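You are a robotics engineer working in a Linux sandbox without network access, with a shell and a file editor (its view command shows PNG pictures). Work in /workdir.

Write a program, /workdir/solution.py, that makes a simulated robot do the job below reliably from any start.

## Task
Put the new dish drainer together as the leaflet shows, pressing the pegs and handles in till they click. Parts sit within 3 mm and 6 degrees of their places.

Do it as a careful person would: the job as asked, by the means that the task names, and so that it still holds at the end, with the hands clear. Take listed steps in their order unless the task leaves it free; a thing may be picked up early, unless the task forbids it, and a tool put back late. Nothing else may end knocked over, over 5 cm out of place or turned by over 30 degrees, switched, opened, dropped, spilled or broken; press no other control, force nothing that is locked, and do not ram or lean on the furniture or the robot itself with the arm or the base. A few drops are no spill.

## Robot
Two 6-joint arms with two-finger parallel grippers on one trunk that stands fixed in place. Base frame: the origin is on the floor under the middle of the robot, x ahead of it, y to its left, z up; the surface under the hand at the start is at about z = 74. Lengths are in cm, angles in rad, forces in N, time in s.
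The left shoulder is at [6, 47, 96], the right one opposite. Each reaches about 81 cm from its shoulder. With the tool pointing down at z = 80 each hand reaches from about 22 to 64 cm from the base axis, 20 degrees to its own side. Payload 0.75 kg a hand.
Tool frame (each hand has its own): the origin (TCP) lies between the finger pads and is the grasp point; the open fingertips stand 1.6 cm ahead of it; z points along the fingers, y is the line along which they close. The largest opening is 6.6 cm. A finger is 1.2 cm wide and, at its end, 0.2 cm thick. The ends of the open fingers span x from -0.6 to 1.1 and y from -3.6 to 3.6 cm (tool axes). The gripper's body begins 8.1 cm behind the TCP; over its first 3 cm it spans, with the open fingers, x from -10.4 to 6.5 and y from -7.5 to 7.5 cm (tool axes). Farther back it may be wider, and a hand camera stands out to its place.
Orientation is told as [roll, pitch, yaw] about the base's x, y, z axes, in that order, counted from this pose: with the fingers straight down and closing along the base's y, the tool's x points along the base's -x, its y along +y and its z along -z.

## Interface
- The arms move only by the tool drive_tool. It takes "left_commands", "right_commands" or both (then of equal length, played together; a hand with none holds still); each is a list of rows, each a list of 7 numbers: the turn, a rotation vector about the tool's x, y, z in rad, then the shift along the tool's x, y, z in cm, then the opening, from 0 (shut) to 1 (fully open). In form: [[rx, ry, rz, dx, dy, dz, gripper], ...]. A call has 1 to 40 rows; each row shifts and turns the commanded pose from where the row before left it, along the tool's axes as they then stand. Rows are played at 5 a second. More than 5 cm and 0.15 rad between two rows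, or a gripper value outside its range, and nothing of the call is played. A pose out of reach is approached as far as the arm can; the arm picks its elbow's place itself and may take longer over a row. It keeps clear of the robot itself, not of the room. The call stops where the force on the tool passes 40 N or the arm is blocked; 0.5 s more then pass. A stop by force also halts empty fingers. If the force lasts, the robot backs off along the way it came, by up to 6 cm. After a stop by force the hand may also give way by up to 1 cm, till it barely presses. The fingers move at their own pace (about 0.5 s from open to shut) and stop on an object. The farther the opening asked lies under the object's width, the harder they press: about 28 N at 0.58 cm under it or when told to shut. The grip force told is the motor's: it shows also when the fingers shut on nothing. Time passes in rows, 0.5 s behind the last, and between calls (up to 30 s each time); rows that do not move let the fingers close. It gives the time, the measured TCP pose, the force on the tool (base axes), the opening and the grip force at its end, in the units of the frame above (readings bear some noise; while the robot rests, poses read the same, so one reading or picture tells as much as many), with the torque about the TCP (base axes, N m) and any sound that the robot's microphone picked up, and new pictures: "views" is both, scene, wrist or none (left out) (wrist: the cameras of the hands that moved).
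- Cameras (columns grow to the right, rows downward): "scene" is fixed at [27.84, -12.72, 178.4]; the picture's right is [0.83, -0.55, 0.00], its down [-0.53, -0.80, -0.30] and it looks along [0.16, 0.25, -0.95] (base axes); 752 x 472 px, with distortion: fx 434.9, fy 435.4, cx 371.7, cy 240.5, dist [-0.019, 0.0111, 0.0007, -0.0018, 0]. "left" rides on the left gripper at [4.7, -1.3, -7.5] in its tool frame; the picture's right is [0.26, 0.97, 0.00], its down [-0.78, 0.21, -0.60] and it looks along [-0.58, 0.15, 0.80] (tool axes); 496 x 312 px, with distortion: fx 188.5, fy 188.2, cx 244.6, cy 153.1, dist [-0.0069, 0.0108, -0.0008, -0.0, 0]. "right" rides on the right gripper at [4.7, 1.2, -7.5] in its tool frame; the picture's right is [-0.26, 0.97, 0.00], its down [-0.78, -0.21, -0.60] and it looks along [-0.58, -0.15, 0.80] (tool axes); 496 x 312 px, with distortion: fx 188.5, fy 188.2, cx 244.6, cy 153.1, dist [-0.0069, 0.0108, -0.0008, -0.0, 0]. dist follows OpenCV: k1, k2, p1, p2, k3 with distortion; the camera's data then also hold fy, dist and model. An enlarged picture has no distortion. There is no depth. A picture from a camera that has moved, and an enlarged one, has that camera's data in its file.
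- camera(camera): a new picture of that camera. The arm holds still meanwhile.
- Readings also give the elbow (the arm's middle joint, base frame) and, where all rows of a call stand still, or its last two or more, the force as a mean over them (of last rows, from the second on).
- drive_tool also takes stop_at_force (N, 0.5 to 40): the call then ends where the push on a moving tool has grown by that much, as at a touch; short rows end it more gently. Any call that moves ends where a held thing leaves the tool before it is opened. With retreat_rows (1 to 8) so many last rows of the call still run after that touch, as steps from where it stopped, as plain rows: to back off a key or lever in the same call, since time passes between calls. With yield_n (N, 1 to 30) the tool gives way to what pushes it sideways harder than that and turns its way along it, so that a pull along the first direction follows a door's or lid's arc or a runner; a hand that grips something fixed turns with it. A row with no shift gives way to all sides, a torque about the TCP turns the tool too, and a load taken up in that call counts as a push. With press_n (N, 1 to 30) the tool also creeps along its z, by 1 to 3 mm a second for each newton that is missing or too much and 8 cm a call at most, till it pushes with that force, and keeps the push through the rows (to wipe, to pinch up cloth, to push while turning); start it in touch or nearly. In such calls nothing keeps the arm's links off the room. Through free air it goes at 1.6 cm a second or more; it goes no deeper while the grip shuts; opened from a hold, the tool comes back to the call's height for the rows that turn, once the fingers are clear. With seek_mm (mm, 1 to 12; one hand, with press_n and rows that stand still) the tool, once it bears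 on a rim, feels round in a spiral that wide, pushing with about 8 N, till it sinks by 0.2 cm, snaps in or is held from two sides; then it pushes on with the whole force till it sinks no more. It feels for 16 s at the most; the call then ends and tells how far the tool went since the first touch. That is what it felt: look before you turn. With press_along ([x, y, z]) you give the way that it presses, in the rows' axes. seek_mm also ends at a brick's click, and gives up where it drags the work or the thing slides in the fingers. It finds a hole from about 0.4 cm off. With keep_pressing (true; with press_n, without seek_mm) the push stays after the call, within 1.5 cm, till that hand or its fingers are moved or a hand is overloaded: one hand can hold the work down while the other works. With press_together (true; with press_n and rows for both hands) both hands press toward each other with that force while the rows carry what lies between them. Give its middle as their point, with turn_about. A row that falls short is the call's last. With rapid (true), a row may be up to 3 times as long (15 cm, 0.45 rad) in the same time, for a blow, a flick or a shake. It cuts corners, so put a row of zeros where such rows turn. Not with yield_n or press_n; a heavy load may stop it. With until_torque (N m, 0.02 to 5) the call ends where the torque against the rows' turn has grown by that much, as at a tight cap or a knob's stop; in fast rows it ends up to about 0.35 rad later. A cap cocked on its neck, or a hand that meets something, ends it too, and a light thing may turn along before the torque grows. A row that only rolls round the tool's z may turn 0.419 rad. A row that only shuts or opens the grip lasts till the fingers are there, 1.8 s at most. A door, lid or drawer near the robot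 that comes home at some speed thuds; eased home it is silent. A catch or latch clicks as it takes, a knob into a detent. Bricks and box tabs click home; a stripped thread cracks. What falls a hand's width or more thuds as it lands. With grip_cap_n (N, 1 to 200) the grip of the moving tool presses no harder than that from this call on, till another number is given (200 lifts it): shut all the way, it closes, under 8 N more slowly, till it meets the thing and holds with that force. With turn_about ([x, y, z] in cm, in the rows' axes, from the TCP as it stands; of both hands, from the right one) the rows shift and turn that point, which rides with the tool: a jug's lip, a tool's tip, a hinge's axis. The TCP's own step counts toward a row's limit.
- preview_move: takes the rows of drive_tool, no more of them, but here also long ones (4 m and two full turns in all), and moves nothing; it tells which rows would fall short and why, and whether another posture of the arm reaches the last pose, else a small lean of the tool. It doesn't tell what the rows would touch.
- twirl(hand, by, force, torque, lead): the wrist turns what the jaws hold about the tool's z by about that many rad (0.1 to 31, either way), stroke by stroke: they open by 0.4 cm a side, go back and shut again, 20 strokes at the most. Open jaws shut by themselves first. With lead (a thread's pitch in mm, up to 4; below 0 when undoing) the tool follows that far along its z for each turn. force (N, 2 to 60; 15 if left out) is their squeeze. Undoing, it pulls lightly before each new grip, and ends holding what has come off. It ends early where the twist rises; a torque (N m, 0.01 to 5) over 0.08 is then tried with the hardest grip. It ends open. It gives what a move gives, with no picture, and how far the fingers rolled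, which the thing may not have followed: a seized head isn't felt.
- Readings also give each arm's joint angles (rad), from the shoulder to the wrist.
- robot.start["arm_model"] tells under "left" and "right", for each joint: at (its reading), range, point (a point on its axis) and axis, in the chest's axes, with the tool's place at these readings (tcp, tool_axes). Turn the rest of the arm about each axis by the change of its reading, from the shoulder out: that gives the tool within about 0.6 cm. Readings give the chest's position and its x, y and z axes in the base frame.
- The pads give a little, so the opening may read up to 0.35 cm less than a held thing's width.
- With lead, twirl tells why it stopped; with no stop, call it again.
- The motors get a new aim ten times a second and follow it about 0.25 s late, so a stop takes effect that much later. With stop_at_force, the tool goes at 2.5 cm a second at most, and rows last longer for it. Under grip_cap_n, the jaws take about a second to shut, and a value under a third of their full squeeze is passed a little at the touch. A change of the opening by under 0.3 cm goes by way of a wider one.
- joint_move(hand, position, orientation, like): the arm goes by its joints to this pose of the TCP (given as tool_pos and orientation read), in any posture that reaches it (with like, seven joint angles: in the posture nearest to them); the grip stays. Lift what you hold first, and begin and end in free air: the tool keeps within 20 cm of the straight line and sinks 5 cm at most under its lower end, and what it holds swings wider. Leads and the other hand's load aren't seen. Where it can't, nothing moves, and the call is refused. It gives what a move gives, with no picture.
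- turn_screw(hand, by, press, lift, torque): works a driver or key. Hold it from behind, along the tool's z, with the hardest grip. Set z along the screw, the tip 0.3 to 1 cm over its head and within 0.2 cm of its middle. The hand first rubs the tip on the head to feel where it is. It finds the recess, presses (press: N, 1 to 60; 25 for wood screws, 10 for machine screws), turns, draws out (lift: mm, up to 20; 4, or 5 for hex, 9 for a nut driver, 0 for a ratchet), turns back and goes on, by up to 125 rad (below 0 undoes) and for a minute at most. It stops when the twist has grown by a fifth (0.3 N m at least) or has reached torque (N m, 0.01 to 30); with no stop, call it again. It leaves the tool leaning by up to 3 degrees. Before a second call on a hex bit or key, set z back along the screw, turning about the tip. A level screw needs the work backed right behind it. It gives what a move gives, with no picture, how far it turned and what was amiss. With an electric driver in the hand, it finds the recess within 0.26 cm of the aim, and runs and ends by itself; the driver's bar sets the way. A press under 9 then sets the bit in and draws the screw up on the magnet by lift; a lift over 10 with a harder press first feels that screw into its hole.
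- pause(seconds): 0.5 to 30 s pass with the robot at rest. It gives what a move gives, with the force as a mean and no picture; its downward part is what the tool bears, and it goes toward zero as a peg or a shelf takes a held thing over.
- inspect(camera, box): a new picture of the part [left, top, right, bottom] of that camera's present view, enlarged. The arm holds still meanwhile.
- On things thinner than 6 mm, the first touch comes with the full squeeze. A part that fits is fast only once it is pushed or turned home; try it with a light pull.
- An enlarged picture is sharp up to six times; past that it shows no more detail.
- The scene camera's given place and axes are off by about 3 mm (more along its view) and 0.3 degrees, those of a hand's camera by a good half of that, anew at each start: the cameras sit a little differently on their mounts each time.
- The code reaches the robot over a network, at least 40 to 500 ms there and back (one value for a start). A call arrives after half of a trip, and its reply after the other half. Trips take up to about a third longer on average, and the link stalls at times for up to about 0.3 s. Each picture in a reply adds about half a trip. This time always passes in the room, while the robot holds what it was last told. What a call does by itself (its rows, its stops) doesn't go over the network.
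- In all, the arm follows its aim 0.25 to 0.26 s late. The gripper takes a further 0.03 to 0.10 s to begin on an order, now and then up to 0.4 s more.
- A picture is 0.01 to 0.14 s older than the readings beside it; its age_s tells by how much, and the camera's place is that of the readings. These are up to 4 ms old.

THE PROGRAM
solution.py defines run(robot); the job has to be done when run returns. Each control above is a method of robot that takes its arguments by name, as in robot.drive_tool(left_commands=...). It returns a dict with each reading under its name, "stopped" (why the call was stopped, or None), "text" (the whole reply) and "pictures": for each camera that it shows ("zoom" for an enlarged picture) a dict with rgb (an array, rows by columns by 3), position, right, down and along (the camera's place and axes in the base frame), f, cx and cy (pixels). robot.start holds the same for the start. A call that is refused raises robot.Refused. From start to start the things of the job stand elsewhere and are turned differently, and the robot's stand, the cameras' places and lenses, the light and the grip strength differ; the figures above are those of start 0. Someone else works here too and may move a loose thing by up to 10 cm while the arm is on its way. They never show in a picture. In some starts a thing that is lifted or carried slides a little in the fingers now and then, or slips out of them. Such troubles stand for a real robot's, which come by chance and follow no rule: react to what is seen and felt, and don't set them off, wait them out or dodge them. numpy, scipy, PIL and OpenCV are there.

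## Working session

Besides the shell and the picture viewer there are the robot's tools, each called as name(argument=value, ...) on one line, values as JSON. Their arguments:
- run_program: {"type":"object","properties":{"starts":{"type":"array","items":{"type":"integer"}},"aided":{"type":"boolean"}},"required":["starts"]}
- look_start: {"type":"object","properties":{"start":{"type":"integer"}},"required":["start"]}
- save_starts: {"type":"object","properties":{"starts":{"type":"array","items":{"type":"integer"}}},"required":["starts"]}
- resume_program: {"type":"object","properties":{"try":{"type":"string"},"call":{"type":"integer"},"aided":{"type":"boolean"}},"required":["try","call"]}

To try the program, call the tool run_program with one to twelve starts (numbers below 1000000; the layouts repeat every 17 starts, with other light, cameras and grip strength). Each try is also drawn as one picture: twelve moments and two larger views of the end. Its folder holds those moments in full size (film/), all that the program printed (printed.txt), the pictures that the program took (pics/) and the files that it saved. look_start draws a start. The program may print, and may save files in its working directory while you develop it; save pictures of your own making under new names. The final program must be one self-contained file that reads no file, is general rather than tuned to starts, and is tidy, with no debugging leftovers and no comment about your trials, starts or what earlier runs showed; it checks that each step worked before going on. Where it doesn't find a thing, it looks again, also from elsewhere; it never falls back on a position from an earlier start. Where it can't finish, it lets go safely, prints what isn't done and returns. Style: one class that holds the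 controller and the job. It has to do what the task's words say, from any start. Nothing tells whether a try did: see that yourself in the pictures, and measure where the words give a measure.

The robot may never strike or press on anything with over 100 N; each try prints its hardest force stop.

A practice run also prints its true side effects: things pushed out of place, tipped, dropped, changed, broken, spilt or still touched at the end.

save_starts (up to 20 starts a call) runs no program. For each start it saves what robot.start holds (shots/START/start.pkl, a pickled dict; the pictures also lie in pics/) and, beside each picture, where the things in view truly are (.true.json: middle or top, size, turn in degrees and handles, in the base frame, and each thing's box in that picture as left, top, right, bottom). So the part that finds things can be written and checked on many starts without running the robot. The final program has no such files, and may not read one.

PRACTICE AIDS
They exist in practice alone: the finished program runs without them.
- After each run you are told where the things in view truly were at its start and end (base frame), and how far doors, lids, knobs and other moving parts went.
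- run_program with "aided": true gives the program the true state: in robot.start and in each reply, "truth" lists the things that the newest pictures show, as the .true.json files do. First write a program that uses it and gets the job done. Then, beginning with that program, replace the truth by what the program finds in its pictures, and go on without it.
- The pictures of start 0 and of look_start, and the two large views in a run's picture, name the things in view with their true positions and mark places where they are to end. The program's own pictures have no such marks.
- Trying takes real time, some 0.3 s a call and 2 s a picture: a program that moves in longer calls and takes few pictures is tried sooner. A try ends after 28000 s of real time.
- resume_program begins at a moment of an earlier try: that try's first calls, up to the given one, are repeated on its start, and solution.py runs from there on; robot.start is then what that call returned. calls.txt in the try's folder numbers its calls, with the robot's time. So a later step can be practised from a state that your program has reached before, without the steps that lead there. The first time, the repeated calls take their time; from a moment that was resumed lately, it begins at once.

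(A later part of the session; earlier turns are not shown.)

```bash
cd /workdir/dev; wc f_job.py; sed -n 1,330p f_job.py
```

```text
  787  5191 44137 f_job.py


# ---------------------------------------------------------------- the job

WRIST_BOX = [90, 0, 406, 199]
# The empty hand comes over a thing with its TCP at this height.
HOVER_Z = TABLE_Z + 14.2
# From these places, on its own side, a hand looks for what the scene camera does not show.
LOOKOUTS = [(24, 44), (24, 16), (40, 30)]
# How far a view may correct the hand's pose (shift, turn): after a short way, and after a long one.
NEARLY_KNOWN, ROUGHLY_KNOWN = [0.08, 0.08, 0.04, 0.004, 0.004, 0.006], [1.0, 1.0, 0.3, 0.05, 0.05, 0.06]
# The ways in which a held part may lie (along it, across it, up): how far it may be off, and the steps to try.
GRIPPED = [0.12, 0.12, 0.1, 0.03, 0.015, 0.015], np.zeros((1, 6))
SLIDING = [0.01, 0.12, 0.5, 0.04, 0.004, 0.008], grid([0], [0], np.arange(-1.3, 0.5, 0.1), span(0.06, 0.03), [0], [0])
SWINGING = [0.01, 0.12, 0.03, 0.06, 0.12, 0.008], grid([0], [0], [0], span(0.12, 0.03), span(0.24, 0.02), [0])
# Where a part's foot is slid over the rim of its socket: first across the part, then round a spiral.
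SEARCH = [(0, 0), (0, 0.22), (0, -0.22)] + [((0.22 + 0.018 * k) * math.sin(k), -(0.22 + 0.018 * k) * math.cos(k)) for k in range(1, 16)]
# How many of these points are tried. A handle would swing in the fingers, so it is lifted and set down anew instead.
FEELS = dict(tall=3, low=3, cup=len(SEARCH), handle=1, peg=len(SEARCH))
# Where there is no other room to turn the base, it may push a tray this far from where that first stood.
NUDGE = 2.4
# So often a part that stands askew is taken hold of again.
REPAIRS = 4
NAMES = dict(tall="tall hoop", low="low hoop", cup="cup", handle="handle", peg="peg")
CLICKING, ARCHES = ("handle", "peg"), ("tall", "low", "handle")


class DrainerJob:
    """Puts the drainer together. A step that does not work out raises RuntimeError."""

    def __init__(self, robot):
        self.robot, self.state, self.clicked = robot, robot.start, False
        self.arms = {}
        for hand in SHOULDER:
            read = self.read(hand)
            mount = inverse(read) @ make_view(robot.start["pictures"][hand]).T
            self.arms[hand] = SimpleNamespace(aim=read, opening=FULL_OPENING, sag=np.zeros(6), skew=np.zeros(6), parked=False, told_mount=mount, mount=mount)
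        self.dishes, self.tray_homes, self.edge, self.open_ground, self.bare_table = {}, {}, None, None, None
        # A part's host is a dish, a hand or None for the table; "at" is its pose there.
        starts = [(kind, tray, flat(x, y, FLOOR_Z)) for tray in HOLDERS for kind, x, y in HOLDERS[tray]] + [("cup", None, None)] * 2
        self.parts = [SimpleNamespace(kind=kind, host=host, at=at, seat=None, sure=False, repairs=0, tried={hand: np.zeros(len(GRASPS[kind][1])) for hand in SHOULDER})
                      for kind, host, at in starts]
        self.troubles = self.drags = 0

    @property
    def filled(self):
        return [part.seat for part in self.parts if part.host == "base"]

    # ------------------------------------------------------------ moving

    def read(self, hand):
        return tool_pose(self.state[hand + "_tool_pos"], self.state[hand + "_orientation"])

    def skewed(self, hand, T, sign=1):
        """From poses as the motors read them to the true ones, or back."""
        turn = flat(0, 0, 0, bearing(hand, T.reshape(-1, 4, 4).mean(0)))[:3, :3]
        return moved(T, sign * (self.arms[hand].skew.reshape(2, 3) @ turn.T).ravel())

    def tool(self, hand):
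        return self.skewed(hand, self.read(hand))

    def effort(self, hand, tools, lift, margin=0.0):
        """What it costs the arm to come down to these poses from so high above them."""
        reads = self.skewed(hand, tools, -1)
        costs, near = strain(hand, lifted(reads, lift), margin), reads[..., 0, 3] < 31
        costs[near] += 50 * (body_gap(reads[near]) < 0)
        return costs

    def listen(self, reply):
        """Keeps track of the catch of the part in work: it snaps as it takes and pops as it lets go."""
        for sound in re.findall("snap|click|pop", reply["text"]):
            self.clicked = sound != "pop"
        self.note("", reply=reply)
        return reply

    def drive(self, hand, aims):
        """Plays the aims with the hand's present opening."""
        arm = self.arms[hand]
        aims = [pose_of(hand, joints_of(hand, T)) for T in aims]
        rows = rows_through([arm.aim, *aims], arm.opening)
        for first in range(0, len(rows), 40):
            self.state = self.listen(self.robot.drive_tool(**{hand + "_commands": rows[first:first + 40]}, views="none"))
            if self.state["stopped"]:
                arm.aim = self.read(hand)
                raise RuntimeError(f"the {hand} arm was stopped: {self.state['stopped']}")
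            if "out of reach" in self.state["text"]:
                arm.aim = self.resting_aim(hand)
                raise RuntimeError(f"the {hand} arm fell short")
        arm.aim = aims[-1]

    def track(self, hand, targets, pace, load=0.0):
        """Aims that take the tool on straight lines through true poses, leading each joint by its play, and the last joint angles."""
        arm = self.arms[hand]
        corners = [self.read(hand)] + [self.skewed(hand, T, -1) for T in targets]
        q, side, aims = joints_of(hand, corners[0]), np.zeros(6), []
        for A, B in zip(corners, corners[1:]):
            for T in line(hand, A, B, pace):
                goal = joints_of(hand, T)
                turning = np.abs(goal - q) > 0.0008
                side, q = np.where(turning, np.sign(goal - q), side), np.where(turning, goal, q)
                aims.append(pose_of(hand, goal - arm.sag + load + play(goal) * side))
        return aims, goal

    def go(self, hand, *targets, pace=3.5, learn=0.0):
        """Through the poses. After a way through free air, this share of what is missing is put down to the joints' sag."""
        arm = self.arms[hand]
        aims, goal = self.track(hand, targets, pace)
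        self.drive(hand, aims + aims[-1:] * 2 + [pose_of(hand, goal - arm.sag)])
        arm.sag += learn * np.clip(joints_of(hand, self.read(hand)) - goal, -0.02, 0.02)

    def settle(self, hand, target, point=(0, 0, 0), within=0.2):
        """Brings this point of the tool right over its place. Each joint comes from the side that a way down would take."""
        arm = self.arms[hand]
        for gain in (0.8, 0.5, 0.4, 0.3):
            aims, goal = self.track(hand, [target], 1.2)
            lead = play(goal) * np.where(joints_of(hand, lifted(pose_of(hand, goal), -1)) - goal > -0.0008, 1, -1)
            back, forth, middle = (pose_of(hand, goal - arm.sag + share * lead) for share in (-1.1, 1, 0))
            self.drive(hand, aims[:-1] + [back] * 3 + [forth] * 3 + [middle])
            arm.sag += gain * np.clip(joints_of(hand, self.read(hand)) - goal, -0.02, 0.02)
            miss = carry(self.tool(hand), point) - carry(target, point)
            self.note("settle", miss)
            if math.hypot(*miss[:2]) < within and abs(miss[2]) < 0.3:
                break

    def bear(self, hand, force, over):
        """Slides the tool, level, to over that pose while it bears down with this force; tells how far it sank."""
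        height = self.tool(hand)[2, 3]
        target = lifted(over, height - over[2, 3])
        q = joints_of(hand, self.skewed(hand, target, -1))
        torque = joint_rates(hand, q)[2] * -force / 100
        slide, _ = self.track(hand, [target], 0.15, torque / STIFFNESS)
        down = pose_of(hand, q - self.arms[hand].sag + play(q) * np.clip(torque / 0.2, -1, 1) + torque / STIFFNESS)
        self.drive(hand, slide + slide[-1:] + [down] * 3)
        return height - self.tool(hand)[2, 3]

    def resting_aim(self, hand):
        return pose_of(hand, joints_of(hand, self.read(hand)) - self.arms[hand].sag)

    def relax(self, hand):
        self.drive(hand, [self.resting_aim(hand)] * 3)

    def set_opening(self, hand, opening):
        self.arms[hand].opening = opening
        self.drive(hand, [self.arms[hand].aim] * 3)
        return self.state[hand + "_opening"]

    def rise(self, hand):
        """Straight up till the hand and what it holds are over everything, gently at first."""
        T, part = self.tool(hand), self.held(hand)
        way = TABLE_Z + FLOOR_Z + CARRY - self.place_of(part)[2, 3] if part else HOVER_Z - T[2, 3]
        if way > 0.5:
            first, _ = self.track(hand, [lifted(T, min(way, 2.4))], 0.6)
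            rest, goal = self.track(hand, [lifted(T, way)], 1.6)
            self.drive(hand, first + rest[1:] + rest[-1:] + [pose_of(hand, goal - self.arms[hand].sag)])

    def gate(self, hand, x, y, z):
        """A pose on the hand's own side, with the wrist unturned."""
        place = x, math.copysign(y, SHOULDER[hand][1]), z
        return tool_pose(place, (0, 0, bearing(hand, pose(place))))

    def park(self, hand):
        """Takes the hand out of the scene camera's view and the other hand's way."""
        if not self.arms[hand].parked:
            self.rise(hand)
            self.go(hand, lifted(self.tool(hand), 1.5), self.gate(hand, 27, 26, 103), self.gate(hand, 12, 19, 102), self.gate(hand, -2, 21, 100))
            self.arms[hand].parked = True

    def travel(self, hand, T):
        """Over everything to a pose that is itself high enough."""
        arm = self.arms[hand]
        for other in SHOULDER.keys() - {hand}:
            self.park(other)
        self.rise(hand)
        gates = [self.gate(hand, 12, 19, 102), self.gate(hand, 27, 26, 103)] if arm.parked else [lifted(self.tool(hand), 1.5)]
        arm.parked = False
        self.go(hand, *gates, lifted(T, 2.0), T, learn=0.7)

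    # ------------------------------------------------------------ seeing

    def held(self, hand):
        return next((part for part in self.parts if part.host == hand), None)

    def place_of(self, part):
        if part.host in SHOULDER:
            return self.tool(part.host) @ part.at
        return self.dishes[part.host] @ part.at if part.host else part.at

    def standing(self, *but):
        """The parts (kind, pose) that stand on the table or in a dish."""
        return [(p.kind, self.place_of(p)) for p in self.parts if p.host not in SHOULDER and p.at is not None and not any(p is q for q in but)]

    def group(self, host):
        return [(host, self.dishes[host], -1)] + [(p.kind, self.place_of(p), 1.15) for p in self.parts if p.host == host]

    def look(self, camera, box=None):
        rows, columns, _ = self.robot.start["pictures"][camera]["rgb"].shape
        box = np.clip(box or [0, 0, columns, rows], 0, [columns, rows] * 2).astype(int).tolist()
        return make_view(self.listen(self.robot.inspect(camera=camera, box=box))["pictures"]["zoom"])

    def scene_zoom(self, point, half):
        whole = make_view(self.robot.start["pictures"]["scene"])
        middle, depth = project(whole, point)
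        return self.look("scene", [*(middle - half * whole.f / depth), *(middle + half * whole.f / depth)])

    def scene_view(self):
        view = self.look("scene")
        for hand in SHOULDER:
            hide_arm(view, hand, self.read(hand), self.state[hand + "_elbow"])
        return view

    def find_mount(self, hand):
        """Finds where the hand's camera truly sits from where it sees the open fingers."""
        arm, view = self.arms[hand], self.look(hand)
        view.T = arm.told_mount
        steps = grid(span(0.5, 0.1), span(0.5, 0.1), span(0.7, 0.1), [0], [0], [0])
        E, score = register(view, [("fingers", np.eye(4), -9)], (), pose(view.T[:3, 3]), [0.2, 0.2, 0.3, 0.003, 0.003, 0.003], steps, 2)
        self.note("mount", hand, score, E[:3, 3])
        if score > 0.55:
            arm.mount = inverse(E) @ view.T

    def wrist_view(self, hand, box=WRIST_BOX):
        """A view of the hand's camera, in which a held part has been located."""
        arm, part, opening = self.arms[hand], self.held(hand), self.state[hand + "_opening"]
        view = self.look(hand, box)
        view.read = view.T @ inverse(arm.told_mount)
        view.tool = self.skewed(hand, view.read)
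        view.T = view.tool @ arm.mount
        if part:
            self.check_grip(hand)
            view.fingers = arm.mount, opening
            self.locate_held(view, part)
            view.fingers = None
            view.hidden |= grown(silhouette(view, part.kind, view.tool @ part.at), 2)
        hide_fingers(view, view.tool, opening)
        return view

    def table_views(self, missing):
        """Views of the table: first with the arms aside, then with each free hand held high, set right by the dishes that are not missing."""
        for hand in SHOULDER:
            self.park(hand)
        yield self.scene_view()
        for hand, (x, y) in [(hand, spot) for spot in LOOKOUTS for hand in ("right", "left") if not self.held(hand)]:
            self.travel(hand, flat(x, math.copysign(y, SHOULDER[hand][1]), 101) @ TOOL_DOWN)
            yield self.scene_view()
            view = self.wrist_view(hand, None)
            things = [thing for name in self.dishes if name not in missing for thing in self.group(name)]
            if things:
                self.orient(hand, view, things, True)
            yield view

    def survey(self):
        """Finds the base, the trays, the loose cups and the free ground."""
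        dishes, cups, scene = ["base", *HOLDERS], [part for part in self.parts if not part.host], None
        for view in self.table_views(dishes):
            masks = colours(view)
            scene = scene or (view, masks)
            self.edge = self.edge or table_edge(view, masks)
            for name in list(dishes):
                contents = [(p.kind, p.at) for p in self.parts if p.host == name]
                T, score = find_dish(view, masks, name, contents, [self.dishes[name]] if name in self.dishes else [], self.edge)
                self.note("survey", name, score, T[:2, 3], math.degrees(yaw_of(T)))
                if score > 0.36:
                    self.dishes[name] = T
                if score > 0.36 or not (contents or name == "base"):
                    dishes.remove(name)
            if cups and not dishes:
                cups = self.find_cups(view, masks, cups, view is scene[0])
            self.note("view", view=view)
            if not cups and not dishes:
                break
        else:
            raise RuntimeError(f"not in sight: {', '.join(dishes + [cup.kind for cup in cups])}")
        for tray in HOLDERS:
            if tray not in self.tray_homes or math.dist(self.tray_homes[tray][:2, 3], self.dishes[tray][:2, 3]) > 2 * NUDGE:
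                self.tray_homes[tray] = self.dishes[tray]
        self.open_ground, self.bare_table = ground(*scene, self.standing() + list(self.dishes.items()), self.edge)

    def find_cups(self, view, masks, cups, zoom):
        """Gives these cups the places of the cups that the view shows; tells which are left over."""
        others, found = [(kind, T, -1) for kind, T in self.standing(*cups)], []
        for x, y in cup_guesses(view, masks):
            inside = [name for name, T in self.dishes.items() if (np.abs(carry(inverse(T), (x, y, 0))[:2]) < SHAPES[name].edges[:, :2].max(0) - 1.5).all()]
            if "base" not in inside and x > self.edge:
                fits = [fit_flat(view, "cup", [], flat(x, y, TABLE_Z + FLOOR_Z * bool(inside), yaw), others, 1.5, 0.2) for yaw in (0, 0.52, 1.05)]
                found.append(max(fits, key=lambda fit: fit[1]))
        cups = list(cups)
        for T, score in sorted(found, key=lambda fit: -fit[1]):
            if cups and score > 0.35 and all(math.dist(T[:2, 3], P[:2, 3]) > 5 for kind, P in self.standing(*cups) if kind == "cup"):
                cup = cups.pop(int(np.argmin([0 if cup.at is None else math.dist(cup.at[:2, 3], T[:2, 3]) for cup in cups])))
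                cup.at = fit_flat(self.scene_zoom(T[:3, 3] + 5 * UP, 10), "cup", [], T, others, 0.6, 0.2, 4)[0] if zoom else T
                self.note("survey cup", score, cup.at[:3, 3], math.degrees(yaw_of(cup.at)))
        return cups

    def locate_held(self, view, part):
        """Finds how the part lies in the fingers.

        The first view, taken before it is lifted, shows how it was gripped. From there it may slide
        down on its way; and once it has touched something, it may have swung about the pads.
        """
        P = view.tool @ (part.at if part.gripped is None else part.gripped)
        frame, along = view.tool @ pose((0.25, 0, 0.7)), unit(np.cross(view.tool[:3, 1], P[:3, 2]))
        frame[:3, :3] = np.column_stack([along, np.cross(P[:3, 2], along), P[:3, 2]])
        ways = [GRIPPED] if part.gripped is None else [SLIDING, SWINGING][: 1 + part.touched]
        things, fits = [(part.kind, P, TABLE_Z + MOUTH_Z - P[2, 3] - 0.3)], []
        for spread, steps in ways:
            fits.append(register(view, things, (), frame, spread, (steps.reshape(-1, 3) @ frame[:3, :3].T).reshape(-1, 6), 3))
        self.note("held", *[x for E, score in fits for x in (score, step_between(np.eye(4), inverse(frame) @ E @ frame))])
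        E, score = max(fits, key=lambda fit: fit[1])
        if score > 0.3:
            part.at = inverse(view.tool) @ E @ P
        if part.gripped is None or part.touched:
            part.gripped = part.at

    def orient(self, hand, view, things, wide):
        """Finds how the hand truly stands from where its view shows these things; tells whether they were seen there."""
        frame = pose(view.tool[:3, 3])
        E, score = (None, -1) if wide else register(view, things, (), frame, NEARLY_KNOWN)
        if score < 0.55:
            steps = grid([0], [0], [0], span(0.14, 0.014), span(0.14, 0.014), span(0.12, 0.03))
            steps[:, :3] = np.cross(steps[:, 3:], frame[:3, 3] - view.T[:3, 3])
            other, other_score = register(view, things, (), frame, ROUGHLY_KNOWN, steps)
            if other_score > score + 0.1:
                E, score = other, other_score
        skew = step_between(view.read, inverse(E) @ view.tool).reshape(2, 3) @ flat(0, 0, 0, bearing(hand, view.read))[:3, :3]
        self.note("hand", things[0][0], score, skew.ravel(), view=view)
        if score < (0.45 if wide and not self.troubles else 0.33) or np.linalg.norm(skew[0]) > 3.5 or np.linalg.norm(skew[1]) > 0.2:
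            return False
        view.tool, view.T, self.arms[hand].skew = inverse(E) @ view.tool, inverse(E) @ view.T, skew.ravel()
        return True
```

```bash
cd /workdir/dev; sed -n '331,$p' f_job.py; cat g_dev.py x8.py build.py
```

```text
    def sight(self, hand, things, wide=False):
        """A view of the hand's camera, by which the hand has been set right against these things."""
        view = self.wrist_view(hand)
        if not self.orient(hand, view, things, wide):
            raise RuntimeError(f"the {things[0][0]} is not where it was")
        return view

    # ------------------------------------------------------------ handling

    def check_grip(self, hand):
        """A part that has left the fingers is looked for where it came from."""
        part = self.held(hand)
        if self.state[hand + "_opening"] < GRIP[part.kind][1] / 2:
            part.host, part.at = part.home
            raise RuntimeError(f"the {part.kind} has slipped out of the fingers")

    def hover(self, hand, T, things):
        """Brings the empty hand high over T and sets it right by the sight of these things; gives that pose."""
        high = lifted(T, HOVER_Z - T[2, 3])
        self.travel(hand, high)
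        self.sight(hand, things, wide=True)
        return high

    def come_over(self, hand, T, things, opening, height):
        """Brings the open hand to this height over T by the sight of these things; gives the last view."""
        self.rise(hand)
        self.arms[hand].opening = opening
        self.go(hand, self.hover(hand, T, things), lifted(T, height), pace=1.6, learn=0.5)
        return self.sight(hand, things)

    def gape(self, part, host):
        return GRIP[part.kind][3 if host == "base" else 2]

    def grasp(self, hand, part, G):
        """Shuts the hand on the part, with the tool at G in the part's frame."""
        kind, P, opening = part.kind, self.place_of(part), self.gape(part, part.host)
        clear = SHAPES[kind].balls[:, 2].max() - GRIP[kind][0] + 1.3
        view = self.come_over(hand, P @ G, self.group(part.host) if part.host else [(kind, P, 0.8)], opening, clear + 1.4)
        if part.host:
            E, score = register(view, [(kind, P, 1.15)], (), P, [0.1, 0.1, 0.02, 0.02, 0.02, 0.02])
            self.note("part", score, step_between(P, E @ P))
            if score < 0.3:
                raise RuntimeError(f"the {kind} is not where it should stand")
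            P = E @ P
        self.settle(hand, lifted(P @ G, clear + 0.8), within=0.3)
        self.settle(hand, P @ G)
        at = inverse(self.tool(hand)) @ P
        width = self.set_opening(hand, 0)
        self.note("grip", width, self.state[hand + "_grip_force"])
        if abs(width - GRIP[kind][1]) > 0.4:
            self.set_opening(hand, opening)
            raise RuntimeError(f"the fingers missed the {kind}")
        at[1, 3] -= carry(at, GRIP[kind][0] * UP)[1]
        if part.host != "base":
            part.home, part.hand, part.goal, part.rounds, self.clicked = (part.host, part.at), hand, None, 0, False
        part.host, part.at, part.grasp, part.gripped, part.touched = hand, at, G, None, False
        self.wrist_view(hand)

    def aim(self, part, place, height, aside=(0, 0)):
        """The tool's pose that holds the part so high over the place, and so far aside in the place's axes."""
        return place @ pose((*aside, height)) @ inverse(part.at)

    def offset(self, part, place):
        """How the part lies off the place, in the place's axes."""
        return step_between(np.eye(4), inverse(place) @ self.place_of(part))

    def seen_offset(self, hand, part, host, place):
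        self.sight(hand, self.group(host))
        self.note("seen", self.offset(part, place), self.truth(part, place))
        return self.offset(part, place)

    def insert(self, hand, part, host, place):
        """Brings the held part over the dish's socket at this place, and sets it in."""
        if np.linalg.norm(self.offset(part, place)[:3]) > 2:
            self.travel(hand, self.aim(part, place, CARRY))
            self.sight(hand, self.group(host), wide=True)
            self.go(hand, self.aim(part, place, CARRY), self.aim(part, place, 3.0), pace=1.5, learn=0.5)
        for attempt in range(8 if FEELS[part.kind] == 1 else 4):
            if self.offset(part, place)[2] < 2:
                self.relax(hand)
                self.go(hand, lifted(self.tool(hand), 2.8 - self.offset(part, place)[2]), pace=0.5)
            middle = 0.6 * np.array(SEARCH[max(0, attempt - 1)]) if FEELS[part.kind] == 1 else np.array([0.2 * wrap(attempt, 3), 0])
            self.sight(hand, self.group(host))
            for _ in range(2):
                self.settle(hand, self.aim(part, place, 1.75, middle), part.at[:3, 3], 0.12)
                here = self.seen_offset(hand, part, host, place)
                if math.dist(here[:2], middle) < 0.15 and here[2] > 1.4:
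                    break
            self.note("over", attempt, self.offset(part, place), self.truth(part, place))
            if self.feel_in(hand, part, host, place, middle):
                self.note("RESULT", part.kind, attempt)
                return
        raise RuntimeError(f"the {part.kind} does not go in")

    def feel_in(self, hand, part, host, place, middle):
        """Lowers the part and slides it over the socket's rim till it sinks in; tells whether it then stands in the socket."""
        drift, level = np.zeros(2), None
        self.go(hand, self.aim(part, place, 0.8, middle), pace=0.3)
        part.touched = True
        self.note("down", self.offset(part, place), self.truth(part, place))
        for aside in middle + SEARCH[:FEELS[part.kind]]:
            for _ in range(3):
                sunk = self.bear(hand, 3, self.aim(part, place, 0, aside - drift))
                here = self.offset(part, place)
                self.note("touch", aside, here, self.truth(part, place))
                if sunk < 0.1 or here[2] < 0.7:
                    break
            if part.kind in ARCHES and not self.clicked:
                here = self.seen_offset(hand, part, host, place)
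            if level is None:
                level = math.inf if part.kind == "peg" else max(0.8, here[2] - 0.3)
            if self.clicked or here[2] < level or self.one_end_in(part, here):
                if self.press_home(hand, part, host, place, aside):
                    return True
                here = self.offset(part, place)
                level = here[2] - 0.25
            if np.abs(here[3:5]).max() > 0.1 or math.hypot(*here[:2]) > 0.9:
                return False
            drift = np.clip(drift + 0.5 * (here[:2] - aside), -0.3, 0.3)
        return False

    def one_end_in(self, part, here):
        """Whether the bar of a part at this offset dips into the socket with one end, while the other lies on the socket's end."""
        return part.kind in ARCHES and 0.3 < here[2] < 1.1 and 0.04 < abs(here[4]) < 0.2 and here[0] * here[4] < 0

    def rock_in(self, hand, part, place, here):
        """Slides such a part till its low end meets the socket's wall and sets it level there; tells where it then lies."""
        side = np.sign(here[4])
        self.bear(hand, 2, lifted(self.tool(hand), 0, place[:2, 0] * (0.55 * side - here[0])))
        self.note("slid", self.offset(part, place), self.truth(part, place))
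        self.go(hand, self.aim(part, place, 0.3, (0.45 * side, 0)), pace=0.25)
        self.note("rocked", self.offset(part, place), self.truth(part, place))
        return 0.2 * side, 0

    def press_home(self, hand, part, host, place, aside=(0, 0)):
        """Presses the part down till it clicks or is seen on the socket's floor; tells whether it stands in the socket."""
        clicks, here = part.kind in CLICKING and host == "base", self.offset(part, place)
        part.touched = True
        for force in (6, 9, 12, 15, 18) if clicks else (4, 6, 8):
            if self.ease(hand, part, place):
                return True
            if self.one_end_in(part, here):
                aside = self.rock_in(hand, part, place, here)
            elif not clicks and here[2] > 0.2:
                self.go(hand, self.aim(part, place, max(-0.1, here[2] - 0.6), aside), pace=0.25)
            self.bear(hand, force, self.aim(part, place, 0, aside))
            self.note("push", force, self.offset(part, place), self.truth(part, place))
            if not self.clicked and (part.kind != "peg" or force > 9):
                here = self.seen_offset(hand, part, host, place)
                astray = here[2] > 0.9 or abs(here[3]) > 0.12 or math.hypot(*here[:2]) > 0.9
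                if (not clicks and here[2] < 0.3) or (astray and not self.one_end_in(part, here)):
                    break
        return self.ease(hand, part, place) or self.stands_in(part, place)

    def stands_in(self, part, place):
        """Whether the part is so deep in the socket at this place that it would stand alone."""
        return self.clicked or (np.abs(self.offset(part, place)[:3]) < (1.5, 0.4, 0.75)).all()

    def ease(self, hand, part, place):
        """Sets a part that has clicked upright under a light push; tells whether its catch holds."""
        for _ in range(2):
            if self.clicked:
                self.bear(hand, 3, self.aim(part, place, 0))
                self.note("eased", self.offset(part, place), self.truth(part, place))
        return self.clicked

    def stand(self, hand, part, place):
        """Lowers the held part till it stands at this place."""
        self.travel(hand, self.aim(part, place, CARRY + FLOOR_Z))
        self.wrist_view(hand)
        self.go(hand, self.aim(part, place, CARRY + FLOOR_Z), self.aim(part, place, 2.5), pace=1.5, learn=0.7)
        self.settle(hand, self.aim(part, place, 1.5), part.at[:3, 3], 0.4)
        self.go(hand, self.aim(part, place, 0.3), pace=0.4)
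        for _ in range(8):
            if self.bear(hand, 4, self.aim(part, place, 0)) < 0.08:
                break
        self.relax(hand)
        self.note("stood", self.offset(part, place))

    def put(self, hand, part, host, place):
        """Puts the held part at this place, in a dish or on the table, and lets go of it."""
        if host:
            self.insert(hand, part, host, place)
            self.let_go(hand, part, host, inverse(self.dishes[host]) @ place)
        else:
            self.stand(hand, part, place)
            T = self.place_of(part)
            self.let_go(hand, part, None, flat(*T[:2, 3], place[2, 3], yaw_of(T)))

    def let_go(self, hand, part, host, at):
        self.relax(hand)
        before = self.tool(hand)
        self.set_opening(hand, self.gape(part, host))
        self.note("opened", step_between(np.eye(4), inverse(before) @ self.tool(hand)), self.state[hand + "_opening"])
        part.host, part.at = host, at
        self.rise(hand)
        self.note("risen", step_between(before, self.tool(hand)))

    def sits(self, hand, part):
        """Looks whether the part that was let go stands in its socket as it should; if not, notes how it stands."""
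        place = self.dishes["base"] @ part.goal
        view, things, top = self.sight(hand, self.group("base")), [(part.kind, place, 1.15)], place @ pose(GRIP[part.kind][0] * UP)
        steps = grid(span(0.4, 0.4), [0], [0.3, 0.6, 1.2], span(0.12, 0.06), span(0.12, 0.06), [0])
        steps = (steps.reshape(-1, 3) @ place[:3, :3].T).reshape(-1, 6)
        E, score = register(view, things, (), place, [0.1, 0.1, 0.1, 0.06, 0.06, 0.03])
        raised, raised_score = register(view, things, (), top, [0.5, 0.5, 0.6, 0.08, 0.08, 0.03], steps)
        found = (raised if raised_score > score + 0.15 else E) @ place
        self.note("CHECK", part.kind, score, step_between(np.eye(4), inverse(place) @ found), raised_score, self.truth(part, place), view=view)
        part.sure = (max(score, raised_score) > 0.3 and found[2, 3] - place[2, 3] < 0.35 and tilt_of(found) < (0.05 if part.kind == "peg" else 0.07)
                     and (self.clicked or part.kind not in CLICKING))
        part.at = part.goal if part.sure else inverse(self.dishes["base"]) @ found
        return part.sure

    def grasp_costs(self, hand, part, tools, opening):
        return self.effort(hand, tools, CARRY) + crowding(tools, opening, balls_of(self.standing(part)))

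    def choose(self, part, places):
        """The cheapest way to take the part to the place given for each hand: its cost, the hand, the grasp and its style."""
        (poses, styles), options = GRASPS[part.kind], []
        for hand, place in places.items():
            picks = self.grasp_costs(hand, part, self.place_of(part) @ poses, GRIP[part.kind][2])
            totals = styles + part.tried[hand] + picks.min(1) + self.grasp_costs(hand, part, place @ poses, GRIP[part.kind][3]).min(1)
            style = np.argmin(totals)
            options.append((totals[style], hand, poses[style, np.argmin(picks[style])], style))
        return min(options, key=lambda option: option[0])

    def best_turn(self, hand, part, place):
        """The cost of bringing the held part to the place, and the turn of the place that suits the hand best."""
        count = GRASPS[part.kind][0].shape[1]
        places = np.array([place @ flat(0, 0, 0, 2 * math.pi * k / count) for k in range(count)])
        costs = self.grasp_costs(hand, part, places @ inverse(part.at), GRIP[part.kind][3])
        return costs.min(), places[np.argmin(costs)]

    def fit(self, seat, part):
        """Fetches this part, or any of the right kind, and seats it."""
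        places = dict.fromkeys(SHOULDER, self.dishes["base"] @ seat_pose(seat))
        parts = [part] if part else [p for p in self.parts if p.kind == seat[0] and p.host != "base"]
        cost, hand, G, style, part = min([(*self.choose(p, places), p) for p in parts], key=lambda option: option[0])
        self.note("FIT", seat, hand, cost, tilt_of(G @ TOOL_DOWN))
        if cost > 12:
            raise RuntimeError(f"the {part.kind} cannot be taken to its seat")
        part.seat = seat
        part.tried[hand][style] += 0.7
        self.grasp(hand, part, G)
        self.deliver(hand, part)

    def deliver(self, hand, part):
        """Seats the held part. Where the seat is out of reach, or has failed twice, the part goes back."""
        part.rounds += 1
        cost, place = self.best_turn(hand, part, self.dishes["base"] @ seat_pose(part.seat)) if part.seat else (NEVER, None)
        if cost > 14 or part.rounds > 2:
            self.put(hand, part, part.home[0], self.home_of(hand, part))
            return
        part.goal = inverse(self.dishes["base"]) @ place
        self.put(hand, part, "base", place)
        self.troubles = self.drags = 0
        self.confirm(part)

    def confirm(self, part):
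        """Makes sure that a part on the base sits right. If not, it is pressed home where it stands, or by turns set in anew."""
        hand, place = part.hand, self.dishes["base"] @ part.goal
        if math.dist(self.tool(hand)[:2, 3], (place @ part.grasp)[:2, 3]) > 3:
            self.hover(hand, place @ part.grasp, self.group("base"))
        while not self.sits(hand, part) and part.repairs < REPAIRS:
            part.repairs += 1
< truncated lines 266-295 >
...cost + 3 * max(0, 4.5 - worth.max()) ** 2, hand, G, place))
        cost, hand, G, place = min(options, key=lambda option: option[0])
        self.note("ASIDE", hand, cost, cup.at[:2, 3], place[:2, 3])
        if cost > 12:
            raise RuntimeError("there is no room to set a cup aside")
        cup.seat = None
        self.grasp(hand, cup, G)
        self.put(hand, cup, None, self.best_turn(hand, cup, place)[1])

    def drag(self, hand, hold, path):
        """Slides the base along the path."""
        G, width, _ = hold
        arm = self.arms[hand]
        self.come_over(hand, self.dishes["base"] @ G, self.group("base"), width + 1.35, 3.6)
        self.settle(hand, lifted(self.dishes["base"] @ G, 2.4), within=0.25)
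        self.settle(hand, self.dishes["base"] @ G)
        try:
            found = self.set_opening(hand, 0)
            self.note("hold", found, width, self.state[hand + "_grip_force"])
            if abs(found - width) > 0.45:
                raise RuntimeError("the fingers missed the base")
            tools = [lifted(T @ G, 0.1) for T in path[1:]]
            self.go(hand, *tools, pace=0.9)
            for _ in range(2):
                miss = step_between(self.tool(hand), tools[-1]) * [1, 1, 0, 0, 0, 1]
                self.note("dragged", miss, self.state[hand + "_opening"], self.truth(None, None))
                if not 0.6 < math.hypot(*miss[:2]) + 15 * abs(miss[5]) < 4:
                    break
                self.drive(hand, [moved(arm.aim, miss * k / 3) for k in (1, 2, 3, 3, 3)])
        finally:
            self.relax(hand)
            T = self.tool(hand) @ inverse(G)
            self.dishes["base"] = flat(*T[:2, 3], TABLE_Z, yaw_of(T))
            self.set_opening(hand, width + 1.0)
            self.rise(hand)

    # ------------------------------------------------------------ planning

    def plan(self):
        """The drags of the base and the seatings that finish the job, in the leaflet's order."""
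        loose, trays = [p for p in self.parts if p.host != "base"], [self.dishes[tray] for tray in HOLDERS]
        cups = [p for p in loose if p.kind == "cup"]
        gaps = np.min([self.open_ground] + [gaps_to(T, (14.5, 11.5), 1.8) for T in trays], axis=0)
        bounds = np.min([self.open_ground + 0.6] + [gaps_to(T, (14.5, 11.5), 1.8) + NUDGE for T in self.tray_homes.values()], axis=0)
        near_cups = np.min([np.full(gaps.shape, 99.0)] + [gaps_to(cup.at, (2.6, 2.6), 0.6) for cup in cups], axis=0)
        lattice = base_lattice(self.dishes["base"], trays, gaps, bounds, near_cups, self.edge)
        heights = height_map(balls_of([(p.kind, self.place_of(p)) for p in loose if p.host]), trays)
        margins, reaches = np.where(np.arange(len(lattice.poses)) == lattice.here, 0, 0.7), {}

        def reach(hand, seat):
            if (hand, seat) not in reaches:
                places = lattice.poses @ seat_pose(seat)
                near = (np.linalg.norm(places[:, :2, 3] - SHOULDER[hand][:2], axis=1) < 73) & (places[:, 0, 3] > self.edge + 0.5)
                bases, tools = lattice.poses[near], seat_pose(seat) @ GRASPS[seat[0]][0]
                costs = self.effort(hand, bases[:, None, None] @ tools, CARRY, margins[near, None, None]) if near.any() else np.zeros((0, *tools.shape[:2]))
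                for k in np.ndindex(tools.shape[:2]):
                    able = costs[(..., *k)] < 6
                    costs[(able, *k)] += 3 * bumps(bases[able], tools[k], GRIP[seat[0]][3], heights)
                reaches[hand, seat] = near, costs
            return reaches[hand, seat]

        def seating(seat, part, done):
            kind, costs = seat[0], np.full(len(lattice.poses), NEVER)
            poses, styles = GRASPS[kind]
            crowd = crowding(seat_pose(seat) @ poses, GRIP[kind][3], balls_of([(other[0], seat_pose(other)) for other in done]))
            sources = np.array([self.place_of(p) for p in ([part] if part else loose) if p.kind == kind])
            for hand in SHOULDER:
                picks = styles + self.effort(hand, sources[:, None, None] @ poses, CARRY).min(2).mean(0)
                if picks.min() < 8:
                    near, puts = reach(hand, seat)
                    costs[near] = np.minimum(costs[near], (puts + crowd + picks[:, None]).min((1, 2)))
            return np.where(costs < 10, costs, NEVER) + lattice.unease

        steps = []
        for kind in dict.fromkeys(seat[0] for seat in SEATS if seat not in self.filled):
            seats = [seat for seat in SEATS if seat[0] == kind and seat not in self.filled]
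            parts = [cups, cups[::-1]] if kind == "cup" else [[None] * len(seats)]
            steps.append([list(zip(order, those)) for order in (seats, seats[::-1]) for those in parts])
        course, total = cheapest_course(lattice, hold_graph(lattice, heights, self.effort), steps, self.filled, seating, 1.5 * self.drags)
        self.note("PLAN", total, len(lattice.poses), *[(m.hand, m.hold[0][:2, 3], m.hold[2], m.path[-1][:2, 3], math.degrees(yaw_of(m.path[-1]))) if m.path else m.seat[0] + str(SEATS.index(m.seat)) for m in course])
        if not course:
            raise RuntimeError("no place for the base brings its seats within reach")
        return course

    def in_the_way(self, cup, move):
        balls = balls_of([(cup.kind, cup.at)])
        return any(at_cells(gaps_to(T, (17, 11.5), 1.65), cup.at[:2, 3]) < 4.6 or clearance(T @ move.hold[0], FULL_OPENING, balls) < 1.2 for T in move.path)

    def follow(self, course):
        """Does the course up to and with its first drag."""
        for k, move in enumerate(course):
            if not move.path:
                self.fit(move.seat, move.part)
                if move.seat not in self.filled:
                    raise RuntimeError(f"the {move.seat[0]} had to go back")
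                continue
            for cup in [p for p in self.parts if not p.host]:
                if self.in_the_way(cup, move):
                    self.set_aside(cup, course[k:])
            self.drag(move.hand, move.hold, move.path)
            self.drags += 1
            return

    def advance(self):
        """Looks the table over and goes on with the job."""
        for hand in SHOULDER:
            self.leave_seated(hand)
        self.survey()
        loaded = [hand for hand in SHOULDER if self.held(hand)]
        for hand in loaded:
            self.check_grip(hand)
            self.deliver(hand, self.held(hand))
        for part in self.doubtful():
            part.repairs += 1
            self.confirm(part)
        if not loaded and len(self.filled) < len(SEATS):
            self.follow(self.plan())

    def doubtful(self):
        return [part for part in self.parts if part.host == "base" and not part.sure and part.repairs < REPAIRS]

    def leave_seated(self, hand):
        """Lets go of a part that stands in its socket, for a pull on it could lift the base."""
        part = self.held(hand)
        if part and part.goal is not None and self.stands_in(part, self.dishes["base"] @ part.goal):
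            self.let_go(hand, part, "base", part.goal)

    def withdraw(self, hand):
        """Stands what the hand still holds where it came from, and takes the hand clear."""
        self.leave_seated(hand)
        part = self.held(hand)
        if part:
            if tilt_of(part.at @ part.grasp) > 0.3:
                part.at = part.gripped = inverse(part.grasp)
            self.put(hand, part, None, self.home_of(hand, part))
        self.park(hand)

    def attempt(self, step, *arguments):
        """Tells whether the step worked out."""
        try:
            step(*arguments)
            return True
        except (RuntimeError, self.robot.Refused) as trouble:
            print(trouble)
            self.note("TROUBLE", str(trouble))
            self.troubles += 1
            return False

    def run(self):
        for hand in SHOULDER:
            self.attempt(self.find_mount, hand)
        while (len(self.filled) < len(SEATS) or self.doubtful()) and self.troubles < 6:
            self.attempt(self.advance)
        for hand in sorted(SHOULDER, key=lambda hand: not self.held(hand)):
            if not self.attempt(self.withdraw, hand):
                self.attempt(self.withdraw, hand)
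        undone = [f"a {NAMES[part.kind]} does not sit in its socket" for part in self.parts if not part.sure]
        print("Not done: " + "; ".join(undone) if undone else "The drainer is put together.")
        self.note("END", len(self.filled), self.verdict())


def run(robot):
    DrainerJob(robot).run()
import pickle
np.set_printoptions(precision=2, suppress=True, linewidth=200)
LOG = open("log.txt", "w"); VIEWS = []
NCALL = [0]; DUMP = [None]; TRUTH = [None]
def _note(self, *a, view=None, reply=None):
    if reply is not None:
        NCALL[0] += 1
        if reply.get('truth'): TRUTH[0] = reply['truth']
        if 'zoom' in reply.get('pictures', {}) and 'heard' not in reply['text']: return
        odd = [l for l in reply['text'].split('\n') if not l.startswith(('time', 'left_', 'right_', 'chest', 'left joints', 'right joints', 'stops so far')) and l.strip()]
        if odd: print('   TEXT', NCALL[0], ' / '.join(odd)[:300], file=LOG, flush=True)
        return
    def f(x):
        if isinstance(x, np.ndarray) and x.shape == (6,): return "[%.2f %.2f %.2f | %.1f %.1f %.1f]" % (*x[:3], *np.degrees(x[3:]))
        if isinstance(x, float): return "%.2f" % x
        if isinstance(x, tuple): return "(" + " ".join(map(f, x)) + ")"
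        return str(x)
    tag = ""
    if view is not None:
        tag = "#%d" % len(VIEWS); VIEWS.append(1)
        raw = view.rgb.astype(np.uint8)[:, :, ::-1]
        im = cv2.resize(raw, None, fx=2, fy=2, interpolation=cv2.INTER_LINEAR)
        for px, n, way, w in view.drawn:
            for p, nn, aa, b in zip(px, n, way, w):
                q = (p + 0.5) * 2 - 0.5; t = nn[::-1] * [1, -1] * 1.2
                cv2.line(im, tuple(np.rint((q - t) * 8).astype(int)), tuple(np.rint((q + t) * 8).astype(int)), (0, 255, 0) if b > 0.2 and abs(aa) < 1.2 else (255, 0, 255), 1, cv2.LINE_AA, 3)
        cv2.putText(im, tag + " " + str(a[0]), (5, im.shape[0] - 8), 0, 0.8, (0, 255, 255), 2)
        cv2.imwrite("v%03d.jpg" % (len(VIEWS) - 1), im)
    print("%.0f/%d" % (self.state["time"], NCALL[0]), *map(f, a), tag, file=LOG, flush=True)
DrainerJob.note = _note
_mv = make_view
def make_view(p):
    v = _mv(p); v.drawn = []; return v
_reg = register
def register(view, *a, **k):
    n = len(view.fits); T0 = view.T.copy(); out = _reg(view, *a, **k)
    for rows, E in view.fits[n:]:
        if len(rows): view.drawn.append(match_edges(view, rows, E, 2.5))
    return out
KIND = {'drainer base': 'base', 'tall plate hoop': 'tall', 'low plate hoop': 'low', 'cutlery cup': 'cup', 'tumbler peg': 'peg', 'drainer handle': 'handle'}
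def true_things(truth):
    return [(KIND[t['name']], flat(*t['centre'][:2], t['foot_top_z'][0], np.radians(t['yaw'] + (90 if KIND[t['name']] in ('tall', 'low', 'handle') else 0)))) for t in truth if t['name'] in KIND]
def true_survey(job):
    W = true_things(job.robot.camera(camera='scene')['truth'])
    job.dishes['base'] = [T for k, T in W if k == 'base'][0]
    H = [T for k, T in W if k in ('tall', 'low')]; P = [T for k, T in W if k == 'peg']; G = [T for k, T in W if k == 'handle']
    job.dishes['hoop_tray'] = flat(*np.mean([T[:2, 3] for T in H], 0), 74, wrap(yaw_of(H[0]), np.pi))
    job.dishes['peg_tray'] = flat(*np.mean([T[:2, 3] for T in P], 0), 74, wrap(yaw_of(G[0]), np.pi)) @ pose((10.5, 0, 0))
    for p, T in zip(job.parts[-2:], [T for k, T in W if k == 'cup']): p.at = T
def _truth(self, part, place):
    tr = self.state.get('truth')
    if not tr: return ''
    out = ''
    b = [t for t in tr if t['name'] == 'drainer base']
    if b:
        self._tb = flat(*b[0]['centre'][:2], 74, np.radians(b[0]['yaw']))
    if part is not None:
        S = getattr(self, '_tb', self.dishes['base']) @ inverse(self.dishes['base']) @ place
        c = [t for t in tr if KIND.get(t['name']) == part.kind]
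        if c:
            t = min(c, key=lambda t: np.linalg.norm(np.array(t['centre'][:2]) - S[:2, 3]))
            out = 'TRUE d %s z %.1f yaw %.0f tilt %s' % ((np.array(t['centre'][:2]) - S[:2, 3]) @ S[:2, :2], t['centre'][2] - t['size'][2] / 2 - 74.4, np.degrees(wrap(np.radians(t['yaw']) - yaw_of(S), np.pi / 2)), t['tilt'])
    if part is not None and c and b: dump('eval', kind=part.kind, place=place, read=self.read(part.hand), base=self.dishes['base'], tb=self._tb, t=t, est=self.offset(part, place), held=part.host in SHOULDER)
    if b: out += ' base %s %s' % (b[0]['centre'][:2], b[0]['yaw'])
    return out
DrainerJob.truth = _truth
def _verdict(self):
    tr = self.robot.camera(camera='scene').get('truth')
    if not tr: return ''
    b = [t for t in tr if t['name'] == 'drainer base'][0]; B = flat(*b['centre'][:2], 74, np.radians(b['yaw'])); bad = []
    for seat in SEATS:
        S = B @ seat_pose(seat); c = [t for t in tr if KIND.get(t['name']) == seat[0]]
        if not c: bad.append(seat); continue
        t = min(c, key=lambda t: np.linalg.norm(np.array(t['centre'][:2]) - S[:2, 3]))
        d = np.linalg.norm(np.array(t['centre'][:2]) - S[:2, 3]); z = t['centre'][2] - t['size'][2] / 2 - 74.4
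        if d > 0.35 or z > 0.3 or t['tilt'] > 4: bad.append((seat[0], round(d, 2), round(z, 2), t['tilt']))
    return 'VERDICT ' + (str(bad) if bad else 'ok')
DrainerJob.verdict = _verdict

def dump(ev, **k):
    if DUMP[0]: pickle.dump(dict(ev=ev, call=NCALL[0], **k), DUMP[0]); DUMP[0].flush()
_look = DrainerJob.look
def look(self, camera, box=None):
    v = _look(self, camera, box)
    if DUMP[0] and camera != 'scene':
        a = self.arms[camera]; p = self.held(camera)
        dump('view', hand=camera, png=cv2.imencode('.webp', v.rgb.astype(np.uint8), [cv2.IMWRITE_WEBP_QUALITY, 101])[1], T=v.T.copy(), f=v.f, centre=v.centre, told=a.told_mount, mount=a.mount, skew=a.skew.copy(),
             opening=self.state[camera + '_opening'], part=p and dict(kind=p.kind, at=p.at, gripped=p.gripped, touched=p.touched), truth=TRUTH[0])
    return v
DrainerJob.look = look
_orient = DrainerJob.orient
def orient(self, hand, view, things, wide):
    dump('orient', things=things, wide=wide); return _orient(self, hand, view, things, wide)
DrainerJob.orient = orient
_n0 = DrainerJob.note
def note(self, *a, **k):
    if a[0]: dump('note', tag=a[0], args=[x for x in a[1:] if isinstance(x, (str, float, int, np.ndarray))], reads={h: self.read(h) for h in SHOULDER})
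    _n0(self, *a, **k)
DrainerJob.note = note
_grasp = DrainerJob.grasp
def grasp(self, hand, part, G):
    dump('grasp', hand=hand, kind=part.kind, P=self.place_of(part), G=G, host=part.host); return _grasp(self, hand, part, G)
DrainerJob.grasp = grasp
DUMP[0] = open('dump.pkl', 'wb')
import sys,os
HERE=os.path.dirname(os.path.abspath(__file__))
open('/workdir/solution.py','w').write(''.join(open(os.path.join(HERE,n)).read() for n in sys.argv[1:]))
```

```bash
cd /workdir/dev; sed -n '590,630p' f_job.py; cat r1.py; cat lg.sh ed.py
```

```text
        """Makes sure that a part on the base sits right. If not, it is pressed home where it stands, or by turns set in anew."""
        hand, place = part.hand, self.dishes["base"] @ part.goal
        if math.dist(self.tool(hand)[:2, 3], (place @ part.grasp)[:2, 3]) > 3:
            self.hover(hand, place @ part.grasp, self.group("base"))
        while not self.sits(hand, part) and part.repairs < REPAIRS:
            part.repairs += 1
            self.grasp(hand, part, part.grasp)
            high = self.offset(part, place)[2] > 0.35 and not self.clicked
            if (high and part.repairs % 2 == 0) or (not self.press_home(hand, part, "base", place) and high):
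                self.insert(hand, part, "base", place)
            self.let_go(hand, part, "base", part.goal)

    def home_of(self, hand, part):
        host, at = part.home
        return self.best_turn(hand, part, self.dishes[host] @ at if host else at)[1]

    def set_aside(self, cup, course):
        """Stands a cup on free ground, on the table or in the pegs' tray, out of the way of the drags to come."""
        drags, tray = [move for move in course if move.path], self.dishes["peg_tray"]
        rims = [gaps_to(self.dishes[name], (14.5, 11.5), 1.8) for name in HOLDERS]
        holders = [gaps_to(tray @ flat(x, y, 0), HOLDER[kind][:2], 0) for kind, x, y in HOLDERS["peg_tray"]]
        room = np.maximum(np.min([self.bare_table - 1.5, *rims], axis=0), np.min([-rims[1] - 0.3, self.bare_table, *holders], axis=0))
        for T in [self.dishes["base"]] + [T for move in drags for T in move.path]:
            room = np.minimum(room, gaps_to(T, (17, 11.5), 1.65) - 1.5 * (rims[1] > 0))
        cells = grid(MAP_X, MAP_Y)
        spots = [((T @ move.hold[0])[:2, 3], 9) for move in drags for T in move.path]
        for point, radius in spots + [(T[:2, 3], 5 if kind == "cup" else 2) for kind, T in self.standing(cup)]:
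            room = np.minimum(room, np.linalg.norm(cells - point, axis=1).reshape(room.shape) - radius)
        options = []
        for hand in SHOULDER:
            far = np.linalg.norm(cells - SHOULDER[hand][:2], axis=1).reshape(room.shape)
            worth = np.minimum(room, 6.5) - 0.02 * np.abs(far - 38) - 9 * ((far > 60) | (far < 26) | (np.abs(MAP_Y) > 56))
            x, y, _ = peaks(worth[None], 1, 0)[0]
            place = flat(x, y, TABLE_Z + FLOOR_Z * (at_cells(rims[1], np.array([x, y])) < 0), yaw_of(tray))
            cost, _, G, _ = self.choose(cup, {hand: place})
            options.append((cost + 3 * max(0, 4.5 - worth.max()) ** 2, hand, G, place))
        cost, hand, G, place = min(options, key=lambda option: option[0])
        self.note("ASIDE", hand, cost, cup.at[:2, 3], place[:2, 3])
        if cost > 12:
            raise RuntimeError("there is no room to set a cup aside")
        cup.seat = None
# replay of the estimation chain from dumps:  r1.py 'runs/030*' kinds [v] ; settings through env SET
import sys,os,glob,pickle,collections
src=''.join(open('/workdir/dev/'+n).read() for n in ['a_geom.py','b_model.py','c_vision.py','d_arm.py','e_survey.py','e_zplan.py','f_job.py'])
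exec(src); np.set_printoptions(precision=2,suppress=True,linewidth=200); cv2.setNumThreads(1)
exec(os.environ.get('SET',''))
H=dict(tall=9.28,low=6.5,handle=6.38,peg=9.35,cup=9.47)
def events(f):
    out=[]
    with open(f,'rb') as h:
        try:
            while True: out.append(pickle.load(h))
        except EOFError: pass
    return out
def chains(f):
    C=[]
    for e in events(f):
        if e['ev']=='grasp': C.append([])
        if C: C[-1].append(e)
    return C
def pic(e): return dict(rgb=cv2.imdecode(e['png'],1),position=e['T'][:3,3],right=e['T'][:3,0],down=e['T'][:3,1],along=e['T'][:3,2],f=e['f'],cx=e['centre'][0],cy=e['centre'][1])
class J(DrainerJob):
    def __init__(s): s.troubles=0; s.parts=[]; s.arms={}; s.state={}; s.notes=[]
    def look(s,c,box=None): return make_view(pic(s.e))
    def read(s,h): return s.r
    def note(s,*a,**k): s.notes.append(a)
def tru(e):
    S=e['tb']@inverse(e['base'])@e['place']; t=e['t']
    return np.r_[(np.array(t['centre'][:2])-S[:2,3])@S[:2,:2], t['centre'][2]-74.4-H[e['kind']]/2, t['tilt']]
def replay(ch,keep=None):
    g=ch[0]; hand=g['hand']; kind=g['kind']; j=J(); P=g['P']; part=None; out=[]; view=None
    final=[e for e in ch if e['ev']=='eval' and not e['held']]
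    if g['host']=='base' or not final: return []
    zero=tru(final[0]); zero[3]=0
    for i,e in enumerate(ch):
        if e['ev']=='view':
            if e['hand']!=hand or (part and not e['part']): break
            if hand not in j.arms: j.arms[hand]=SimpleNamespace(skew=e['skew'],mount=e['mount'],told_mount=e['told'])
            j.e=e; j.state[hand+'_opening']=e['opening']
            if part: part.touched=e['part']['touched']
            try: view=j.wrist_view(hand)
            except RuntimeError: break
            if keep is not None: keep.append(view)
        elif e['ev']=='orient': j.orient(hand,view,e['things'],e['wide'])
        elif e['ev']=='note':
            if e['tag']=='TROUBLE': break
            if e['tag']=='part': P=register(view,[(kind,P,1.15)],(),P,[0.1,0.1,0.02,0.02,0.02,0.02])[0]@P
            if e['tag']=='settle': j.r=e['reads'][hand]
            if e['tag']=='grip':
                at=inverse(j.tool(hand))@P; at[1,3]-=carry(at,GRIP[kind][0]*UP)[1]
                part=SimpleNamespace(kind=kind,host=hand,at=at,gripped=None,touched=False,home=(None,None),grasp=g['G']); j.parts=[part]
            if e['tag']=='seen' and ch[i-1]['ev']=='eval':
                v=ch[i-1]; j.r=v['read']; T=inverse(v['place'])@j.place_of(part); c=carry(T,(0,0,H[kind]/2))-(0,0,H[kind]/2); t=tru(v)-zero
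                flip=(inverse(v['place'])@j.tool(hand))[:2,:2]; flip=unit(flip.T)
                out.append(dict(kind=kind,lean=tilt_of(g['G']@TOOL_DOWN),touched=part.touched,err=np.r_[flip@(c[:2]-t[:2]),c[2]-t[2]],tilt=(math.degrees(tilt_of(T)),t[3]),call=e['call'],seat=(inverse(v['base'])@v['place'])[:2,3],notes=j.notes)); j.notes=[]
    return out
def job(a):
    f,kinds=a; R=[]
    for ch in chains(f):
        if ch[0]['kind'] in kinds:
            for r in replay(ch): r['run']=f.split('/')[-2]; R.append(r)
    return R
if __name__=='__main__':
    from multiprocessing import Pool
    kinds=sys.argv[2].split(',')
    R=sum(Pool(2).map(job,[(f,kinds) for a in sys.argv[1].split(',') for f in sorted(glob.glob('/workdir/runs/'+a+'/dump.pkl'))],1),[])
    pickle.dump(R,open('/tmp/r1.pkl','wb'))
    for k in kinds:
        for touched in (False,True):
            for name,sel in (('lean<.3',lambda r:r['lean']<0.3),('lean>.3',lambda r:r['lean']>=0.3)):
                L=[r for r in R if r['kind']==k and r['touched']==touched and sel(r)]
                if not L: continue
                E=np.array([r['err'] for r in L]); t=np.array([r['tilt'] for r in L])
                print(k,'touched' if touched else 'free   ',name,len(L),'mean',E.mean(0),'sd',E.std(0),'max',np.abs(E).max(0),'tilt rms %.1f'%np.sqrt(((t[:,0]-t[:,1])**2).mean()))
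    if len(sys.argv)>3:
        for r in R:
            if np.abs(r['err']-[0,0,-0.05]).max()>float(sys.argv[3]): print(r['run'],r['call'],r['kind'],r['seat'],'%.2f'%r['lean'],r['touched'],r['err'],np.array(r['tilt']))
# lg.sh run from to [pattern to drop]
awk -F'[/ ]' -v a=$2 -v b=$3 '{if ($1 ~ /^[0-9]+$/) t=$1; if (t>=a && t<=b) print}' /workdir/runs/$1/log.txt | grep -v -e "${4:-settle}" | sed 's/ base \[.*\] [-0-9.]*//; s/  */ /g' | cut -c1-${W:-170}
def sub(f,a,b,n=1):
    s=open(f).read(); assert s.count(a)>=1,(f,a); assert n!=1 or s.count(a)==1,(f,a,s.count(a)); open(f,'w').write(s.replace(a,b))
def between(f,a,b,new):
    s=open(f).read(); i=s.index(a); j=s.index(b,i) if b else len(s); open(f,'w').write(s[:i]+new+s[j:])
```

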